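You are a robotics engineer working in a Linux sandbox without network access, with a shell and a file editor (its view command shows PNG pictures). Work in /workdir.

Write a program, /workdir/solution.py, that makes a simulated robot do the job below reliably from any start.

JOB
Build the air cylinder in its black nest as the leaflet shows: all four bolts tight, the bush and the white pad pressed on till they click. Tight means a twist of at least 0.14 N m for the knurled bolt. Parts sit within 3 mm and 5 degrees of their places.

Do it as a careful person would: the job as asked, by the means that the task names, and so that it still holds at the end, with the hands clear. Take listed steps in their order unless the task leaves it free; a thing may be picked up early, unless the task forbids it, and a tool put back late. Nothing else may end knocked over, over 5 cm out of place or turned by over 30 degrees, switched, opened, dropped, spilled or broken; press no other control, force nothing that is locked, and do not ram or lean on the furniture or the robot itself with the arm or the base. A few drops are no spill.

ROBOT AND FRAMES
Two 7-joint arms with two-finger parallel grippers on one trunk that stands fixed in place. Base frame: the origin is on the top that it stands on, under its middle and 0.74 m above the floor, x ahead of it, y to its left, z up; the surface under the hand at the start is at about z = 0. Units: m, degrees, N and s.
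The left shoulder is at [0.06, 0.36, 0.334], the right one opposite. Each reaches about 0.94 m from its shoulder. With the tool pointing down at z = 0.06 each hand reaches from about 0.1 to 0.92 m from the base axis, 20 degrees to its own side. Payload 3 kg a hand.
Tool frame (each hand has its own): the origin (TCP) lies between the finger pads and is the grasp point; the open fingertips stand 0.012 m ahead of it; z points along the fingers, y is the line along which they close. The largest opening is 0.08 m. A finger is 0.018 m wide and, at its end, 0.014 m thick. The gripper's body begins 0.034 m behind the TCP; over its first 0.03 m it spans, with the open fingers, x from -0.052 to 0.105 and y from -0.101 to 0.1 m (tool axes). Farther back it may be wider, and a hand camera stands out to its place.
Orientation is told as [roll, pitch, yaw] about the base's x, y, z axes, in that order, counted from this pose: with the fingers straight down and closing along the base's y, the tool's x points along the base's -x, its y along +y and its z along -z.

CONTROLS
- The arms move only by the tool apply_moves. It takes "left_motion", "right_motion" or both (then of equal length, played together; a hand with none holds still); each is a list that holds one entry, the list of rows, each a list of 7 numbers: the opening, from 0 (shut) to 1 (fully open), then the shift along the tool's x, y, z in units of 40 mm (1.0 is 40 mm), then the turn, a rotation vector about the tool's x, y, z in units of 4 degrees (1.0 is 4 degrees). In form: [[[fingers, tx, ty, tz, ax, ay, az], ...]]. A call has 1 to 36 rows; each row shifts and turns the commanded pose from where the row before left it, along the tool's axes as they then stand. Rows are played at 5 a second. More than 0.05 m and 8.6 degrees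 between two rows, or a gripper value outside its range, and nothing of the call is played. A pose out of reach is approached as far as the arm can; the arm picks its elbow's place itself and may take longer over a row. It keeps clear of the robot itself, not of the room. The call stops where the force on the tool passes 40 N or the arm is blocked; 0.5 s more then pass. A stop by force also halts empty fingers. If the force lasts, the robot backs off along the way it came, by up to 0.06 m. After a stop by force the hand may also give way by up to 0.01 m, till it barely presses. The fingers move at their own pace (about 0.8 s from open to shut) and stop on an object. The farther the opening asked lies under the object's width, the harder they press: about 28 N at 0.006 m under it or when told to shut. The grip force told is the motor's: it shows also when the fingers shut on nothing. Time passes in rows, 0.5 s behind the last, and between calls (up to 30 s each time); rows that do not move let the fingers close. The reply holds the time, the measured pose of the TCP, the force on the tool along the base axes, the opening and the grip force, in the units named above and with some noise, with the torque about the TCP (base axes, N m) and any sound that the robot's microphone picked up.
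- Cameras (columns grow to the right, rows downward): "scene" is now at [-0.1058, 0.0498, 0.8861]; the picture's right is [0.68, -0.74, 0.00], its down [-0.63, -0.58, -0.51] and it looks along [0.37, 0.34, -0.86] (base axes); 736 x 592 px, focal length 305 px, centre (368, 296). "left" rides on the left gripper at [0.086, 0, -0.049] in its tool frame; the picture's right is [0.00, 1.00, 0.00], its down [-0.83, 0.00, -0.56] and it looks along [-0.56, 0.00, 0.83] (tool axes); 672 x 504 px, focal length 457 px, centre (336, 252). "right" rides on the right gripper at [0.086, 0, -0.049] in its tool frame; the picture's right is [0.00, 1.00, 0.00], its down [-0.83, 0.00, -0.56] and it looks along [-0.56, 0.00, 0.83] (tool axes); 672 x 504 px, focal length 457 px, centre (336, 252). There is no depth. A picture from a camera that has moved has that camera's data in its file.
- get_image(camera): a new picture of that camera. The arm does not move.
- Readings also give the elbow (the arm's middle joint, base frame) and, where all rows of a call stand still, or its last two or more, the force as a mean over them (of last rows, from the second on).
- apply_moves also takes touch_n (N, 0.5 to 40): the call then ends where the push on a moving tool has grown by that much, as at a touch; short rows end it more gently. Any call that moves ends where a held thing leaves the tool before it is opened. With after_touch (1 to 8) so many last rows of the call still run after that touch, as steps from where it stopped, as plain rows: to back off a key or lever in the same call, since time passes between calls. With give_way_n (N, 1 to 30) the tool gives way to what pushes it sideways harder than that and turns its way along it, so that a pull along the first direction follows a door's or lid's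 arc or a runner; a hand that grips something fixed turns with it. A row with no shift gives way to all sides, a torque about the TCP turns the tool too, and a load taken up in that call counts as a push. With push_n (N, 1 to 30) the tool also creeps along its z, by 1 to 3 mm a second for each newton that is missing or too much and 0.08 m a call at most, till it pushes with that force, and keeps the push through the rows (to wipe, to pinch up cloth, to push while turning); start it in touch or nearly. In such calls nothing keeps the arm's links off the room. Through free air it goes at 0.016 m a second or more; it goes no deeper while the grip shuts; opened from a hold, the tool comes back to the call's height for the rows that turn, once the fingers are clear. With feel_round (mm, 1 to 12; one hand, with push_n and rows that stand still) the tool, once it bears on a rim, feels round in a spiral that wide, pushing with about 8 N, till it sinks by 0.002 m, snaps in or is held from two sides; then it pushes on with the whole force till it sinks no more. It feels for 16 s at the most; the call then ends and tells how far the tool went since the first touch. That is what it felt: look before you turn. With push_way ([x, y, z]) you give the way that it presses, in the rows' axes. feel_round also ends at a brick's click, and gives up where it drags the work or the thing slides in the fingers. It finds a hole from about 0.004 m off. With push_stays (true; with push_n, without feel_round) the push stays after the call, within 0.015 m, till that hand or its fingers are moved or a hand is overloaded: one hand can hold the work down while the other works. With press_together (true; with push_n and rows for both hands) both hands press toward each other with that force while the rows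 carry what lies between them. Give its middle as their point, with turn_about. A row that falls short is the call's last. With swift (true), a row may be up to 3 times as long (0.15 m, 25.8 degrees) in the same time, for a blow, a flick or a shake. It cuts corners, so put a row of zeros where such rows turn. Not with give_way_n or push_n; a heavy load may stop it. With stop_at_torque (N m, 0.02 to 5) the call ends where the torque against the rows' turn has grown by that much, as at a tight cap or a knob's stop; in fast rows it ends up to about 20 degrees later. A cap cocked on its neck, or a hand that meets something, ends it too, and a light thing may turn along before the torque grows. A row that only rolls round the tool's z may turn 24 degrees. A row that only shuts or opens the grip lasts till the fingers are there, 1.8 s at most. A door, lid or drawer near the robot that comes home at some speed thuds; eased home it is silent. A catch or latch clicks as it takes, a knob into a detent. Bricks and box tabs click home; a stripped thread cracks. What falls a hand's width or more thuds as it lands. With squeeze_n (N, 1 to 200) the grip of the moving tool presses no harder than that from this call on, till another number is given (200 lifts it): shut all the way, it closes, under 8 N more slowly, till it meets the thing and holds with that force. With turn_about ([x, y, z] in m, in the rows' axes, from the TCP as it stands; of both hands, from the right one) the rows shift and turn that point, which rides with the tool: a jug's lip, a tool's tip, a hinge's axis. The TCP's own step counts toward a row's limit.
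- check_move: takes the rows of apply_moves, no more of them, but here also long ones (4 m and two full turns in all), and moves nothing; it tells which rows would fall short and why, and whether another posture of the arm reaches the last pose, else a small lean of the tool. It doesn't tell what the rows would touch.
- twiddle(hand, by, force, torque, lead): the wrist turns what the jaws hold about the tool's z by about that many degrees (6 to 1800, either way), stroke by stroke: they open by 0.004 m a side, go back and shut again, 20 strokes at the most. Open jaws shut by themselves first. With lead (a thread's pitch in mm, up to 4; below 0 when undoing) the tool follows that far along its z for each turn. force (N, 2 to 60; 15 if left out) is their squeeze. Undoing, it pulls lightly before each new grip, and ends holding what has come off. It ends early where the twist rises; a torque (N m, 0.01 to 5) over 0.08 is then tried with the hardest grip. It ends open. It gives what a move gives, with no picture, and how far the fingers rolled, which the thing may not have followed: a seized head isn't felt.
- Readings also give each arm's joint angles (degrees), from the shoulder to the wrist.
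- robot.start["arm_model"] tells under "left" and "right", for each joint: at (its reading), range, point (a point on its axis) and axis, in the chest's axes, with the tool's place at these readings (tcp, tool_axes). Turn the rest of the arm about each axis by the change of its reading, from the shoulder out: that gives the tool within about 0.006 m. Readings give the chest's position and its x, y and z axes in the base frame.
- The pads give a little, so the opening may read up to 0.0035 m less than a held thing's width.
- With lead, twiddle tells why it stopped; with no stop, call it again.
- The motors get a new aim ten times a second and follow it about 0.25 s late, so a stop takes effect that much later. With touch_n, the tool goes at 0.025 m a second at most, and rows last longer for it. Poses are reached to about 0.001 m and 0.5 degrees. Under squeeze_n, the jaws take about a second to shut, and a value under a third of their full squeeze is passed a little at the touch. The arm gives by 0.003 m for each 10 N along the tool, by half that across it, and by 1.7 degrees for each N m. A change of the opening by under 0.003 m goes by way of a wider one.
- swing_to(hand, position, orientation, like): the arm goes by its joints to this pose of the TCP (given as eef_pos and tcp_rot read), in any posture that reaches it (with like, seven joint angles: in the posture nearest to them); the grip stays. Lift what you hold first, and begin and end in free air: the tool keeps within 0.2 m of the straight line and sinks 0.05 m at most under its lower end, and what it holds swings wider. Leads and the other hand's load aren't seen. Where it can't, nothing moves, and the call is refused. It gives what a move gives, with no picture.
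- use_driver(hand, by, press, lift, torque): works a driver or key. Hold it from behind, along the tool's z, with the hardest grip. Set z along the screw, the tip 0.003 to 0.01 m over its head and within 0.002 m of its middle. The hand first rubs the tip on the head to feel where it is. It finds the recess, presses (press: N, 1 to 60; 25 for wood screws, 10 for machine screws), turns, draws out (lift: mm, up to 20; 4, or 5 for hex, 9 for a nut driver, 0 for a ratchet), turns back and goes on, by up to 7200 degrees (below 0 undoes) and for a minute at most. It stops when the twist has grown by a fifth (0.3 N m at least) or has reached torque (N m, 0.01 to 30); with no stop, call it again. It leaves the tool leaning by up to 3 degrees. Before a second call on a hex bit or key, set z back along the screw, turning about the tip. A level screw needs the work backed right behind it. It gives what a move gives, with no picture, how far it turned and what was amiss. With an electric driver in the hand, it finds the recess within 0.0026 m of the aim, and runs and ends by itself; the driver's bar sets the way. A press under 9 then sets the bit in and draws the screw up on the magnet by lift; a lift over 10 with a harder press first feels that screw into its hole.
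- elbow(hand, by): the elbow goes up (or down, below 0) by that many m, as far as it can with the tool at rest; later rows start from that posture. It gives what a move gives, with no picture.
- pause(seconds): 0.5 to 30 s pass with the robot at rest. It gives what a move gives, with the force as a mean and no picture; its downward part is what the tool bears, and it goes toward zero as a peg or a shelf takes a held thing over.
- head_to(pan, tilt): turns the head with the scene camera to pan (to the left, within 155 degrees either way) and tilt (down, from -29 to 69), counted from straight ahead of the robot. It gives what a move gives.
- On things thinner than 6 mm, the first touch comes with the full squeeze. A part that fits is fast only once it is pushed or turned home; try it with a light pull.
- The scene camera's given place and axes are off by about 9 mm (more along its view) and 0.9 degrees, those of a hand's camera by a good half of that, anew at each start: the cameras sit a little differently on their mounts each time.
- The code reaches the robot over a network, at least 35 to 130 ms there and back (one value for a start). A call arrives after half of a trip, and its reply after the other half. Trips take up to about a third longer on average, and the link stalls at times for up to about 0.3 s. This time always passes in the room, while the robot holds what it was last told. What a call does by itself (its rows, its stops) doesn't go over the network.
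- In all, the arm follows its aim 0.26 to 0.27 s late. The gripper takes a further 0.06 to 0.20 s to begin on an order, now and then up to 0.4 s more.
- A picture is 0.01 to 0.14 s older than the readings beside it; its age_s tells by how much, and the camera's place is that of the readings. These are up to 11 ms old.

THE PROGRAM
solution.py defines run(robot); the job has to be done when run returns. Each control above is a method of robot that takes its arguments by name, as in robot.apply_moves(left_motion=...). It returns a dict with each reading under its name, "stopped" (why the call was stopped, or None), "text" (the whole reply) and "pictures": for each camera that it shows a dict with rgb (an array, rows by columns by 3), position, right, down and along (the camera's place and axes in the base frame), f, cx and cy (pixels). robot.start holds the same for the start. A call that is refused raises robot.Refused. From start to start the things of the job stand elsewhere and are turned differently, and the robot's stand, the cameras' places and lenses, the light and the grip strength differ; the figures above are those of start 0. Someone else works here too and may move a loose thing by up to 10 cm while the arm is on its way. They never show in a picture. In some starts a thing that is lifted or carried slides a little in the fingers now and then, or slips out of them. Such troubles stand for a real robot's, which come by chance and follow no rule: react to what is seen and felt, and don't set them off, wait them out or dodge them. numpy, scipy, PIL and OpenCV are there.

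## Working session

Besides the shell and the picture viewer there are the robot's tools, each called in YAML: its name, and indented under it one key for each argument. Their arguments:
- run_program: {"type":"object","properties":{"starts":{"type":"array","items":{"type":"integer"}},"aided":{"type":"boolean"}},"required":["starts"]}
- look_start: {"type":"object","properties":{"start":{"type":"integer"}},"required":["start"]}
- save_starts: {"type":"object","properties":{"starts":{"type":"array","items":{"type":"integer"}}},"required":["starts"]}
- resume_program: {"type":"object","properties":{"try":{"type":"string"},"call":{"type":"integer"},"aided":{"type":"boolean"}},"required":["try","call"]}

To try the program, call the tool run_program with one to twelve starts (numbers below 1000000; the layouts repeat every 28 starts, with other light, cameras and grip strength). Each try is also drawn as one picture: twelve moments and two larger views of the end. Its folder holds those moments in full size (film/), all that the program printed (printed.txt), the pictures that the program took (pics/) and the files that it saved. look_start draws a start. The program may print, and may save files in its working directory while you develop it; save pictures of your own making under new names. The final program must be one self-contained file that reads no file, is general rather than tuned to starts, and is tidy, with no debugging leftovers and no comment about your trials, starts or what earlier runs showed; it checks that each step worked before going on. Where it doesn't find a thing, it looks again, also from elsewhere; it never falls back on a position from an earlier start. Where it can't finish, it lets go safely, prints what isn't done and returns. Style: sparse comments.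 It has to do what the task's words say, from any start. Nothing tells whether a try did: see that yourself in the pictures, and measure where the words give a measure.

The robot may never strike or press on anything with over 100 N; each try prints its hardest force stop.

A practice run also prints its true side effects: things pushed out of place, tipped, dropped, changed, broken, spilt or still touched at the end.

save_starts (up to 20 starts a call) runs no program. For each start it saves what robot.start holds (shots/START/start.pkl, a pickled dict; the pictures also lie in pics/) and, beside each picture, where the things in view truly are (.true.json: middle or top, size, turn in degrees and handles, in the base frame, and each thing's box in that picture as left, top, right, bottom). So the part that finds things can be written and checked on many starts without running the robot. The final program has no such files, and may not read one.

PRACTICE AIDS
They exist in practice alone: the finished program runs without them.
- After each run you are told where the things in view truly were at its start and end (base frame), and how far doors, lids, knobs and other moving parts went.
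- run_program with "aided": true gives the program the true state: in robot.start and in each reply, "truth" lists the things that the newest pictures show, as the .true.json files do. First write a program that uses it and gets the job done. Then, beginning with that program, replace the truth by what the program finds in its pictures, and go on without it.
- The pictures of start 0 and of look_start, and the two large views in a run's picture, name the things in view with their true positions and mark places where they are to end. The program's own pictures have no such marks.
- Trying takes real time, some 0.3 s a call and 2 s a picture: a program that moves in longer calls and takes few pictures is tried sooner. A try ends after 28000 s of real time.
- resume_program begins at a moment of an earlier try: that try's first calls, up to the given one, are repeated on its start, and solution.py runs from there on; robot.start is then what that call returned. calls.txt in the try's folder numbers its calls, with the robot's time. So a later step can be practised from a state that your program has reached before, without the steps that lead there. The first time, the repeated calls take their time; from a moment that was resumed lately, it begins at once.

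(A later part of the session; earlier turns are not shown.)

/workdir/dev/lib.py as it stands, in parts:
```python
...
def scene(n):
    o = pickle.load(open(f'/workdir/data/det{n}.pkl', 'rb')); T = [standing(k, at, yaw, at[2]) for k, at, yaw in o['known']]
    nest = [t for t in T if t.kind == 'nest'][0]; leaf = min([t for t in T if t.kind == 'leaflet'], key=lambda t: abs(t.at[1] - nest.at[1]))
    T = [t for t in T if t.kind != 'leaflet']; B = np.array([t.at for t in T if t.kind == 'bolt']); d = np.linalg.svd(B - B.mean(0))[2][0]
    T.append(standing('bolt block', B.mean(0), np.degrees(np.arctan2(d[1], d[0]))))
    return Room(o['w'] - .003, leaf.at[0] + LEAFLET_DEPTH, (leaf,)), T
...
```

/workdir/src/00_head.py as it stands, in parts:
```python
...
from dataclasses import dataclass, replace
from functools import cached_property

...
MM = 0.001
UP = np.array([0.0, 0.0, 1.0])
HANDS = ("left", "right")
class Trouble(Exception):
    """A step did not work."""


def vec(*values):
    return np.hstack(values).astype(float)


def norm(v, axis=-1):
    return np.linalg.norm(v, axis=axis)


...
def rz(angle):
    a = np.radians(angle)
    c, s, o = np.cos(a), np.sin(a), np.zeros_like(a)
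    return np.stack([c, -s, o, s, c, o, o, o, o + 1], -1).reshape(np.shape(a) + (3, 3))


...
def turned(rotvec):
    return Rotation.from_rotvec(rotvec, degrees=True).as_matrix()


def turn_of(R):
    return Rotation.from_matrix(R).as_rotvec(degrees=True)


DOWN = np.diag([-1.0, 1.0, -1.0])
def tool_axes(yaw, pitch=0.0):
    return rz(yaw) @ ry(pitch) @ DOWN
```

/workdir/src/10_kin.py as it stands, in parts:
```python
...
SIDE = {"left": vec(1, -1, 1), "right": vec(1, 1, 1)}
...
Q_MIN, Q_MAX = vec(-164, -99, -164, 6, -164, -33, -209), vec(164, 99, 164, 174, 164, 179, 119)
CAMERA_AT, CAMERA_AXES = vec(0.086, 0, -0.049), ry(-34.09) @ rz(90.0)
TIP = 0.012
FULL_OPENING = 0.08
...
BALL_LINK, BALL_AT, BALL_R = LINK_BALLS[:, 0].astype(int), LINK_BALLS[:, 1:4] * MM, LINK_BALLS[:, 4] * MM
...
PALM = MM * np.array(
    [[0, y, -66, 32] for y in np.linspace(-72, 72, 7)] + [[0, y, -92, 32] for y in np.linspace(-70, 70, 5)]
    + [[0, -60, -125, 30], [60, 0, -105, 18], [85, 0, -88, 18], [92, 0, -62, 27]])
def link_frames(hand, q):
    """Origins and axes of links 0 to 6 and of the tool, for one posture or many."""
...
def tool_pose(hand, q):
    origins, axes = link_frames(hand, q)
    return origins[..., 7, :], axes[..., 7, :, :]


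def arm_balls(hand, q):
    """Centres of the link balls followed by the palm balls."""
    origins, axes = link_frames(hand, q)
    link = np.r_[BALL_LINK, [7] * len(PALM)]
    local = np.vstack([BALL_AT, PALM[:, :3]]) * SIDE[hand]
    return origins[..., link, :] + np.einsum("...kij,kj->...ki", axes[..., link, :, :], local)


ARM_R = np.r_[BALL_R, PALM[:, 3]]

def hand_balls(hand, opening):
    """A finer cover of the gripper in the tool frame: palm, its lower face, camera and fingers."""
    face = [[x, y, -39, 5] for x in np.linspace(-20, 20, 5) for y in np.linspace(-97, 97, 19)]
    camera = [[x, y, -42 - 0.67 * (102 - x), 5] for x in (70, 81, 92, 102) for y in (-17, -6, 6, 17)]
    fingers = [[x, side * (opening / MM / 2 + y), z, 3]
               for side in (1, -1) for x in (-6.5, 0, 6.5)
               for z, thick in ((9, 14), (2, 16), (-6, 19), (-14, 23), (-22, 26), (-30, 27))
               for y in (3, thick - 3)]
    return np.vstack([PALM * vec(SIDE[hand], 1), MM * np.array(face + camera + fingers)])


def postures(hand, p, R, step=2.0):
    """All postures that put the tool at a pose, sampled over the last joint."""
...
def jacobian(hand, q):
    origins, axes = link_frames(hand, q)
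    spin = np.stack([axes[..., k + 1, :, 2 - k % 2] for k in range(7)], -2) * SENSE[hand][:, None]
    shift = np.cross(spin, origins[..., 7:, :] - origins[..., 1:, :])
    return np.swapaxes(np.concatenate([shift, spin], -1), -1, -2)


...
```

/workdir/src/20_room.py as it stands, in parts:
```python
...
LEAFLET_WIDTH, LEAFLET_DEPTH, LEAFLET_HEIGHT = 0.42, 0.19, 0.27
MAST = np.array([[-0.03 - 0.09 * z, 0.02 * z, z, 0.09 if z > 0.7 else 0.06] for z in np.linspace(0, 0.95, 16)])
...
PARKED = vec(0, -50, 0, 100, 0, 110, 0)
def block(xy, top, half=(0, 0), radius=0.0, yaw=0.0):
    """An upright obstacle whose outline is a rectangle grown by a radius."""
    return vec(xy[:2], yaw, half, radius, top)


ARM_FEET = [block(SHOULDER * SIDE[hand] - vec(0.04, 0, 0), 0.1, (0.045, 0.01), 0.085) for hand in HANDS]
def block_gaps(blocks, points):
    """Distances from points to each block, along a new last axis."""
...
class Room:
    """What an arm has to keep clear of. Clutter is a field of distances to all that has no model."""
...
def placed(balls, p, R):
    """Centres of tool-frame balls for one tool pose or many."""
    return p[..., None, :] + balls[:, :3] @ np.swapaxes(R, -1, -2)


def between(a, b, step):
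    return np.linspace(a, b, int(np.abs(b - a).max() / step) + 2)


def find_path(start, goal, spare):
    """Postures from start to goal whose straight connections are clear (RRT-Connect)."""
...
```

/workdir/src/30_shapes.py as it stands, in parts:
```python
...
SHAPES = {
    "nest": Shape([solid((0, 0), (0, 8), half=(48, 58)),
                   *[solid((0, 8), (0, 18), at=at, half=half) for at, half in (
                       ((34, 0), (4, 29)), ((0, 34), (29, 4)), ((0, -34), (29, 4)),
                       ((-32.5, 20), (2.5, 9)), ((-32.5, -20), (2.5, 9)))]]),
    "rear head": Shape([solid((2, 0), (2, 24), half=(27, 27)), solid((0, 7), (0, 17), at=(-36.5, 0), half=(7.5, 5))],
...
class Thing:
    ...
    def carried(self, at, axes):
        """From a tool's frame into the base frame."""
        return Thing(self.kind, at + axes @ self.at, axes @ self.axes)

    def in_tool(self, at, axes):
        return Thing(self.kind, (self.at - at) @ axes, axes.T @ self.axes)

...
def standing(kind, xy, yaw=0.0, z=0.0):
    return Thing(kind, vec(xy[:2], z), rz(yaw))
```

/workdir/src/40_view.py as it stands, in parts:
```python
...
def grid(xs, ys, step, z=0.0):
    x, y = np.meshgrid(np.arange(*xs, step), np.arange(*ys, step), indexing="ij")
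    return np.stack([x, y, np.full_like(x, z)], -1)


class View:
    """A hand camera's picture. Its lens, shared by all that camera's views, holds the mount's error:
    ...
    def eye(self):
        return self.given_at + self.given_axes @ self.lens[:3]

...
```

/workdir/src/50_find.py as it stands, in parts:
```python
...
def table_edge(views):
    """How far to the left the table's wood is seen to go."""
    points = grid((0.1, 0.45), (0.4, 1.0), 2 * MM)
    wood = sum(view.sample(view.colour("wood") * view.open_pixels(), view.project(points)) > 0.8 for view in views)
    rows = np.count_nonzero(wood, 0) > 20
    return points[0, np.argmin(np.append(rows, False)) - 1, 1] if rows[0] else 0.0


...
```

```bash
cd /workdir && cat > src/60_plan.py <<'E'
# ---------------------------------------------------------------- choosing grips and postures

# How far below its top, in mm, the fingertips take each part, and how wide it is there.
HOLDS = {"rear head": (12, 58), "cushion ring": (5, 26), "barrel": (22, 38), "piston": (24, 10),
         "magnet ring": (7.5, 28), "spring": (16, 21.5), "front head": (12, 58), "bush": (8, 24),
         "bolt": (14, 17.6), "wiper ring": (7.5, 20), "pad": (11, 22)}
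PORT_HEIGHT, PORT_ROOM = 0.012, 0.007
FINGER_PLAY = 0.012
HOVER = 0.07
COST_LIMIT = 30.0


@dataclass(eq=False)
class Grip:
    """A part as it sits in the tool frame."""
    held: Thing
    width: float
    cost: float

    def tool_for(self, thing, spin=0.0):
        axes = thing.axes @ rz(spin) @ self.held.axes.T
        return thing.at - axes @ self.held.at, axes


@cache
def grips(kind):
    """The ways to hold a part, the plainest first."""
    depth, width = MM * vec(HOLDS[kind])
    height, inset, found = SHAPES[kind].height, min(depth / 2, TIP), []
    for turn, pitch in itertools.product(range(0, 360, 90) if kind == "rear head" else [0], range(-60, 61, 6)):
        axes, over_port = tool_axes(turn, pitch), turn % 180 > 0
        corner = inset * np.cos(np.radians(pitch)) + 7.5 * MM * abs(np.sin(np.radians(pitch)))
        contact = max(min(height - depth + corner, height - 2.5 * MM), corner + 1.5 * MM)
        tip = PORT_HEIGHT * UP - PORT_ROOM * axes[:, 2] if over_port else contact * UP + inset * axes[:, 2]
        held = standing(kind, (0, 0)).in_tool(tip - TIP * axes[:, 2], axes)
        found.append(Grip(held, width, over_port + 0.4 * bool(pitch) + abs(pitch) / 20))
    return sorted(found, key=lambda grip: grip.cost)


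@dataclass(eq=False)
class Site:
    """Where a part is taken or put: the heights that the hand may come down from, the better first,
    the work that the fingers may come close to, and how far the wrist has to roll either way."""
    thing: Thing
    rises: tuple
    work: tuple = ()
    spins: tuple = ()
    roll: float = 0.0


def table_site(thing):
    low = HOLDS[thing.kind][0] * MM + 0.018
    return Site(thing, (HOVER,) if thing.kind == "bolt" else (HOVER, low))


@dataclass
class Stance:
    """A tool pose at a site, reached straight down from a posture that lies higher by the rise."""
    hand: str
    grip: Grip
    thing: Thing
    at: np.ndarray
    axes: np.ndarray
    rise: float
    posture: np.ndarray
    cost: float


def lowered(hand, q, drop):
    """The postures that an arm goes through as its tool sinks."""
    start, passed = tool_pose(hand, q)[0], [q]
    for depth in np.linspace(0, drop, int(drop / 0.025) + 2)[1:]:
        for _ in range(2):
            J = jacobian(hand, q)
            error = np.pad(start - depth * UP - tool_pose(hand, q)[0], ((0, 0), (0, 3)))
            q = q + np.degrees(J.swapaxes(1, 2) @ np.linalg.solve(J @ J.swapaxes(1, 2) + 1e-5 * np.eye(6),
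                                                                  error[..., None]))[..., 0]
        passed.append(q)
    return np.array(passed)


def strain(q):
    """A cost that grows near the joints' limits and away from the plain elbow-up posture."""
    room = np.minimum(q - np.maximum(Q_MIN, (-180, -180, -180, 34, -180, -180, -360)), Q_MAX - q)
    room = (room * (1, 1, 1, 1.6, 1, 1, 0.7)).min(-1)
    cost = 3 * np.clip(1 - room / 20, 0, 1) ** 2 + np.abs(q[..., 2]) / 90 + np.abs(q[..., 4]) / 150
    return np.where(room > 4, cost, np.inf)


def crowding(gap, enough):
    return np.where(gap >= 0, 2 * np.clip(1 - gap / enough, 0, 1) ** 2, np.inf)


def best_stance(hand, room, grip, site, limit=COST_LIMIT):
    """The cheapest stance with that grip; None if none is under the limit."""
    spins = site.spins or np.arange(0, 360, {"rear head": 360, "front head": 90}.get(site.thing.kind, 7.5))
    ats, axes = grip.tool_for(site.thing, np.array(spins))
    usable = (np.abs(axes[:, 2, 1]) < 0.1) & (axes[:, 2, 2] < -0.45)
    ats, axes, best = ats[usable], axes[usable], None
    if not usable.any() or limit <= 0:
        return None
    balls = hand_balls(hand, grip.width + FINGER_PLAY)
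    centres = placed(balls, ats, axes)
    close = np.min([centres[..., 2], *np.moveaxis(block_gaps(site.work, centres), -1, 0)], 0) - balls[:, 3]
    cramp = crowding(np.minimum(room.gap(centres, balls[:, 3]), close[:, balls[:, 2] < -0.035].min(1)) - 3 * MM, 0.015)
    cramp[close.min(1) < 0] = np.inf
    for (extra, rise), k in itertools.product(enumerate(site.rises), np.argsort(cramp)):
        cost = cramp[k] + 1.5 * extra
        q = postures(hand, ats[k] + rise * UP, axes[k], 3.0) if cost < limit else np.zeros((0, 7))
        q = q[cost + strain(q) + 0.2 < limit]
        if not len(q):
            continue
        passed = lowered(hand, q, rise)
        costs = cost + np.abs(np.diff(passed, axis=0)).max((0, 2)) / 20
        passed = np.array([passed[0], passed[len(passed) // 2],
                           *[passed[-1] + vec([0] * 6, roll) for roll in {site.roll, -site.roll}]])
        costs += strain(passed).max(0)
        passed, costs = passed[:, costs < limit], costs[costs < limit]
        if len(costs):
            costs += crowding(room.spare(hand, passed).min(0), 0.025)
            if costs.min() < limit:
                limit = costs.min()
                best = Stance(hand, grip, site.thing, ats[k], axes[k], rise, passed[0, costs.argmin()], limit)
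    return best


@dataclass
class Move:
    """One carry of a part. Its cost includes the carries that have to follow."""
    take: Stance
    put: Stance
    cost: float


class Planner:
    """Plans the moves of one part, in the rooms that the two arms have."""

    def __init__(self, rooms):
        self.rooms, self.known = rooms, {}

    def stance(self, hand, grip, site, limit):
        stance, tried = self.known.get((hand, grip, site), (None, 0))
        if not stance and limit > tried:
            stance = best_stance(hand, self.rooms[hand], grip, site, limit)
            self.known[hand, grip, site] = stance, limit
        return stance if stance and stance.cost < limit else None

    def direct(self, source, goal, limit=COST_LIMIT):
        best = None
        for grip, hand in itertools.product(grips(source.thing.kind), HANDS):
            put = self.stance(hand, grip, goal, limit - grip.cost)
            take = put and self.stance(hand, grip, source, limit - grip.cost - put.cost)
            if take:
                limit = grip.cost + take.cost + put.cost
                best = Move(take, put, limit)
        return best

    def relay(self, source, spots, goal=None, limit=COST_LIMIT):
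        """To the one of the free spots from which the goal is reached best."""
        pick, best = self.direct(source, source, 2 * (limit - 2)), None
        if not pick:
            return None
        take = pick.take
        for spot in map(table_site, spots):
            cost = 2 + take.grip.cost / 2 + take.cost
            put = self.stance(take.hand, take.grip, spot, limit - cost)
            onward = put and goal and self.direct(spot, goal, limit - cost - put.cost)
            if onward or put and not goal:
                limit = cost + put.cost + (onward.cost if onward else 0)
                best = Move(take, put, limit)
        return best


def free_spots(room, kind, ys, shun=()):
    """Some places on the table, well apart, with room for a part and the hand."""
    points = grid((0.16, 0.47), ys, 0.01).reshape(-1, 1, 3)
    gap = replace(room, blocks=(*room.blocks, *ARM_FEET)).gap(points + 5 * MM * UP, SHAPES[kind].radius)
    merit = np.minimum(gap, 0.04) + 0.5 * np.minimum(room.gap(points + 0.1 * UP, 0), 0.13)
    merit[gap < 0.015] = 0
    for place in shun:
        merit[norm((points[:, 0] - place)[:, :2]) < 0.14] = 0
    spots = []
    while len(spots) < 8 and merit.max() > 0:
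        spots.append(points[merit.argmax(), 0])
        merit[norm(points[:, 0] - spots[-1]) < 0.07] = 0
    yaws = {"rear head": range(0, 360, 30), "front head": range(0, 90, 30)}.get(kind, [0])
    return [standing(kind, spot, yaw) for spot in spots for yaw in yaws]


E
sed -i -e 's/^from functools import cached_property/from functools import cache, cached_property/' -e '/least_squares/d' src/00_head.py
sed -i -e 's/^def hand_balls/@cache\ndef hand_balls/' src/10_kin.py
cat > src/70_arm.py <<'E'
# ---------------------------------------------------------------- driving an arm

class Arm:
    """One arm with its gripper and camera. The readings are shared with the other arm."""

    def __init__(self, robot, hand, readings):
        self.robot, self.hand, self.readings = robot, hand, readings
        self.opening, self.held, self.lens = FULL_OPENING, None, np.zeros(6)
        self.aim, self.aim_axes, self.bias = self.at, self.axes, []

    @property
    def q(self):
        return vec(self.readings[self.hand + "_joint angles"])

    @property
    def at(self):
        return vec(self.readings[self.hand + "_eef_pos"])

    @property
    def axes(self):
        return Rotation.from_euler("xyz", self.readings[self.hand + "_tcp_rot"], degrees=True).as_matrix() @ DOWN

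    @property
    def width(self):
        return self.readings[self.hand + "_width"]

    @property
    def load(self):
        return self.held.carried(self.at, self.axes)

    def balls(self):
        return np.c_[arm_balls(self.hand, self.q), ARM_R]

    def call(self, control, **arguments):
        try:
            reply = getattr(self.robot, control)(**arguments)
        except self.robot.Refused as refusal:
            raise Trouble(f"a call was refused: {refusal}") from refusal
        self.readings.update(reply)
        if reply["stopped"] or control == "twiddle" or "push_n" in arguments:
            self.aim = self.at
            if control != "apply_moves" or norm(turn_of(self.axes.T @ self.aim_axes)) > 1.5:
                self.aim_axes = self.axes
        if self.held and self.width < (HOLDS[self.held.kind][1] - 6) * MM:
            raise Dropped(f"the {self.held.kind} is not in the fingers")
        return reply

    def play(self, rows, **options):
        rows = [[float(self.opening / FULL_OPENING), *map(float, row)] for row in rows]
        return self.call("apply_moves", **{self.hand + "_motion": [rows]}, **options)

    def go(self, at, axes=None, speed=0.1, **options):
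        """Straight to a pose; tells whether the way was free."""
        axes = self.aim_axes if axes is None else axes
        shift, turn = (at - self.aim) @ self.aim_axes, turn_of(self.aim_axes.T @ axes)
        count = min(int(max(norm(shift) / speed * 5, norm(turn) / 6)) + 1, 36)
        self.aim, self.aim_axes = at, axes
        rows = [vec(shift @ turned(turn * k / count) / 0.04, turn / 4) / count for k in range(count)]
        return not self.play(rows, **options)["stopped"]

    def rise_to(self, z, speed=0.1):
        if z > self.aim[2]:
            self.go(vec(self.aim[:2], z), speed=speed)

    def push(self, force, seconds=1.0, **options):
        way = (-UP @ self.aim_axes).tolist()
        return self.play([np.zeros(6)] * int(5 * seconds), push_n=force, push_way=way, **options)

    def grip(self, opening, **options):
        self.opening = min(opening, FULL_OPENING)
        self.play([np.zeros(6)] * 2, **options)

    def swing(self, goal, room):
        """By a clear path of short joint moves to a posture."""
        fingers = [[0, side * (self.width / 2 + 9 * MM), z, 14 * MM] for side in (1, -1) for z in (0, -0.02)]
        balls = np.vstack([PALM * vec(SIDE[self.hand], 1), fingers] + ([self.held.balls()[::2]] if self.held else []))

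        def spare(q):
            centres = placed(balls, *tool_pose(self.hand, q))
            gap = np.minimum(room.gap(centres, balls[:, 3]), (centres[..., 2] - balls[:, 3]).min(-1))
            return np.minimum(room.spare(self.hand, q), gap - 0.015)

        path = find_path(self.q, goal, spare)
        if path is None:
            raise Trouble(f"the {self.hand} arm finds no clear way")
        for start, node in zip([self.q, *path], path):
            elbow = link_frames(self.hand, between(start, node, 3))[0][:, 3]
            count = int(max(norm(np.diff(elbow, axis=0)).sum() / 0.07, np.abs(node - start).max() / 70)) + 1
            for q in np.linspace(start, node, count + 1)[1:]:
                at, axes = tool_pose(self.hand, q)
                angles = Rotation.from_matrix(axes @ DOWN).as_euler("xyz", degrees=True)
                if self.call("swing_to", hand=self.hand, position=at.tolist(), orientation=angles.tolist(),
                             like=q.tolist())["stopped"]:
                    raise Trouble(f"the {self.hand} arm was stopped on its way")
                self.aim, self.aim_axes = at, axes

    def picture(self, others):
        self.call("pause", seconds=0.5)
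        picture = self.robot.get_image(camera=self.hand)["pictures"][self.hand]
        self.bias.append(picture["position"] - self.at - self.axes @ CAMERA_AT)
        picture = dict(picture, position=picture["position"] - np.median(self.bias, 0))
        return View(picture, self.lens, self.width, np.vstack([others, self.balls()[:len(BALL_R)]]))


E
python - <<'E'
s=open('/workdir/src/00_head.py').read()
s=s.replace('''    """A step did not work."""
''','''    """A step did not work."""


class Dropped(Trouble):
    """The hand has lost its part."""
''')
open('/workdir/src/00_head.py','w').write(s)
E
grep -n -E "twid|push_n" runs/017_start112/log.txt | sed -E 's/  */ /g' | cut -c1-420 | tail -5; cat > /tmp/b.py <<'E'
exec(open('/workdir/dev/lib.py').read())
for n in range(28):
    st,S=pickle.load(open(f'/workdir/data/s{n}.pkl','rb')); base,T=scene(n)
    B=np.c_[arm_balls('left',vec(st['left_joint angles'])),ARM_R]; Br=np.c_[arm_balls('right',vec(st['right_joint angles'])),ARM_R]
    v=View(st['pictures']['left'],np.zeros(6),.08,np.vstack([MAST,B[:len(BALL_R)],Br])); v2=View(st['pictures']['right'],np.zeros(6),.08,np.vstack([MAST,Br[:len(BALL_R)],B]))
    print(n,round(base.left_wall+.003,3),'edge',round(table_edge([v]),3),round(table_edge([v,v2]),3),'ext',round((B[:,1]+B[:,3]).max(),3),round(max((B[:,0]+B[:,3]).max(),(Br[:,0]+Br[:,3]).max()),3),vec(st['left_eef_pos']),vec(st['right_eef_pos']),T[0].at[:2])
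E
OMP_NUM_THREADS=1 python /tmp/b.py
```

```text
327: 387 438s apply l 'push_n': 8, 'push_way': [0.58, 0.01, 0.81] o0 d[0. 0. 0.] r[0. 0. 0.] -> [329.8 471.1 116.3] [ -0.4 -36.3 -90.4] F[ 1.3 -3.9 5.1] w57.8 q[ -41 -3 6 160 37 53 -157] {"left joints allow a turn about the tool's z of": [50.0, -270.0]}
363: 430 484s apply l 'push_n': 25, 'push_way': [-0.43, -0.0, 0.9] o0 d[0. 0. 0.] r[0. 0. 0.] -> [332.7 466.5 126.7] [ 0. 25.6 15.2] F[-2.5 -0.3 23. ] w22.7 q[-25 -5 5 158 -2 52 -3] {"left joints allow a turn about the tool's z of": [200.0, -120.0]}
400: 474 531s apply l 'push_n': 8, 'push_way': [-0.05, -0.0, 1.0] o0 d[0. 0. 0.] r[0. 0. 0.] -> [351.3 487.6 198.5] [ 0. 3.1 -104.7] F[-0.3 0.4 -0.2] w17.1 q[ -23 -29 0 170 -4 37 -125] {"left joints allow a turn about the tool's z of": [130.0, -290.0]}
401: 477 552s twidd l 'by': 1800, 'force': 20, 'torque': 0.17, 'lead': 1.0 -> [353. 489.1 196.1] [ 2.8 0.9 -35.1] F[ 0.7 -0.1 -0.1] w0.0 q[-16 -28 -10 170 -11 37 -50] the grip shut on nothing {'fingers rolled': 110.0, 'strokes': 2}
402: 478 554s twidd l 'by': 1800, 'force': 20, 'torque': 0.17, 'lead': 1.0 -> [353. 489.1 196.1] [ 2.8 0.9 -35.1] F[ 0.3 -0.1 -0.4] w0.0 q[-16 -28 -10 170 -11 37 -50] the jaws are shut, and hold nothing {'fingers rolled': 0.0, 'strokes': 0}
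0 0.794 edge 0.0 0.0 ext 0.598 0.605 [0.44 0.5  0.37] [0.56 0.05 0.34] [0.33 0.47]
1 0.794 edge 0.79 0.79 ext 0.772 0.525 [0.07 0.67 0.37] [0.48 0.09 0.28] [0.33 0.47]
2 0.794 edge 0.682 0.682 ext 0.554 0.587 [0.4  0.45 0.27] [0.54 0.1  0.3 ] [0.33 0.47]
3 0.698 edge 0.47 0.47 ext 0.625 0.606 [0.41 0.52 0.28] [0.56 0.04 0.32] [0.33 0.36]
4 0.694 edge 0.414 0.414 ext 0.644 0.53 [0.44 0.54 0.33] [0.48 0.06 0.27] [0.33 0.37]
5 0.594 edge 0.598 0.598 ext 0.556 0.578 [0.33 0.45 0.29] [0.53 0.03 0.28] [0.33 0.27]
6 0.694 edge 0.698 0.698 ext 0.643 0.644 [0.4  0.54 0.3 ] [0.6  0.09 0.29] [0.33 0.36]
7 0.794 edge 0.796 0.796 ext 0.772 0.53 [0.07 0.67 0.3 ] [0.48 0.06 0.27] [0.33 0.46]
8 0.544 edge 0.542 0.542 ext 0.523 0.59 [0.37 0.42 0.29] [0.54 0.03 0.36] [0.33 0.22]
9 0.592 edge 0.59 0.59 ext 0.502 0.659 [0.35 0.39 0.3 ] [0.61 0.01 0.34] [0.33 0.26]
10 0.592 edge 0.594 0.594 ext 0.585 0.607 [0.37 0.48 0.33] [0.56 0.04 0.37] [0.33 0.26]
11 0.694 edge 0.0 0.0 ext 0.631 0.659 [0.45 0.53 0.37] [0.61 0.04 0.27] [0.33 0.37]
12 0.596 edge 0.588 0.588 ext 0.591 0.609 [0.4  0.49 0.37] [0.56 0.02 0.29] [0.33 0.27]
13 0.594 edge 0.592 0.592 ext 0.553 0.606 [0.33 0.45 0.34] [0.56 0.05 0.31] [0.33 0.26]
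14 0.592 edge 0.592 0.592 ext 0.567 0.532 [0.31 0.46 0.35] [0.48 0.02 0.33] [0.33 0.26]
15 0.694 edge 0.0 0.0 ext 0.663 0.602 [0.37 0.56 0.32] [0.55 0.08 0.34] [0.33 0.37]
16 0.594 edge 0.592 0.592 ext 0.56 0.601 [0.36 0.46 0.34] [0.55 0.09 0.34] [0.33 0.27]
17 0.594 edge 0.592 0.592 ext 0.564 0.604 [0.32 0.46 0.31] [0.56 0.06 0.36] [0.33 0.27]
18 0.642 edge 0.508 0.508 ext 0.583 0.533 [0.36 0.48 0.32] [0.49 0.01 0.31] [0.33 0.31]
19 0.592 edge 0.592 0.592 ext 0.543 0.621 [0.31 0.44 0.28] [ 0.57 -0.36  0.28] [0.28 0.26]
20 0.796 edge 0.0 0.0 ext 0.59 0.602 [0.46 0.49 0.33] [0.55 0.09 0.34] [0.33 0.47]
21 0.792 edge 0.75 0.75 ext 0.528 0.533 [0.3  0.42 0.37] [0.49 0.01 0.3 ] [0.33 0.46]
22 0.792 edge 0.406 0.406 ext 0.642 0.597 [0.4  0.54 0.37] [0.55 0.11 0.31] [0.33 0.46]
23 0.694 edge 0.448 0.448 ext 0.606 0.663 [0.45 0.5  0.35] [0.61 0.07 0.27] [0.33 0.36]
24 0.694 edge 0.0 0.0 ext 0.62 0.621 [0.46 0.52 0.37] [ 0.57 -0.36  0.24] [0.33 0.37]
25 0.592 edge 0.596 0.596 ext 0.581 0.663 [0.34 0.48 0.28] [0.62 0.02 0.31] [0.33 0.26]
26 0.542 edge 0.544 0.544 ext 0.493 0.625 [0.33 0.36 0.36] [0.58 0.01 0.34] [0.33 0.21]
27 0.792 edge 0.8 0.8 ext 0.772 0.602 [0.07 0.67 0.37] [0.55 0.08 0.32] [0.33 0.46]
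```

```bash
cd /workdir && cat > /tmp/b.py <<'E'
exec(open('/workdir/dev/lib.py').read())
room=Room(.502,.679,blocks=(block((0.55, 0), LEAFLET_HEIGHT + 0.02, (0.3, 1)),),balls=np.vstack([MAST,np.c_[arm_balls('right',PARKED),ARM_R]]))
q0=vec(5,-52,-8,152,-7,79,1); R=tool_axes(0,34)
for y in (.36,.34):
  q=postures('left',vec(.28,y,.48)-R@CAMERA_AT,R,4.)
  c=strain(q)+crowding(room.spare('left',q),.02)+norm(q-q0)/90
  for i in np.argsort(norm(q-q0))[:2].tolist()+[c.argmin()]: print(q[i].round(),c[i],room.spare('left',q[i:i+1]))
print(room.spare('left',q0[None]),room.spare('left',PARKED[None]))
B=np.c_[arm_balls('left',q0),ARM_R]; print(B[np.argsort(-B[:,1]-B[:,3])[:4]])
E
OMP_NUM_THREADS=1 python /tmp/b.py
```

```text
[  8. -30.  -6. 137.  -2. 106.   3.] inf [-0.03]
[ 17. -31. -15. 137.  -4. 107.   7.] inf [-0.05]
[-13. -30.  11. 137.   3. 107.  -5.] 0.660027923728654 [0.02]
[ 13. -30.  -9. 137.  -0. 106.   7.] inf [-0.03]
[  3. -29.  -0. 137.   2. 106.   3.] inf [-0.01]
[-17. -31.  16. 137.   6. 107.  -5.] 0.7997503008514384 [0.03]
[-0.06] [-0.03]
[[-0.14  0.45  0.59  0.06]
 [ 0.35  0.46  0.47  0.03]
 [ 0.07  0.43  0.33  0.06]
 [ 0.35  0.46  0.49  0.03]]
```

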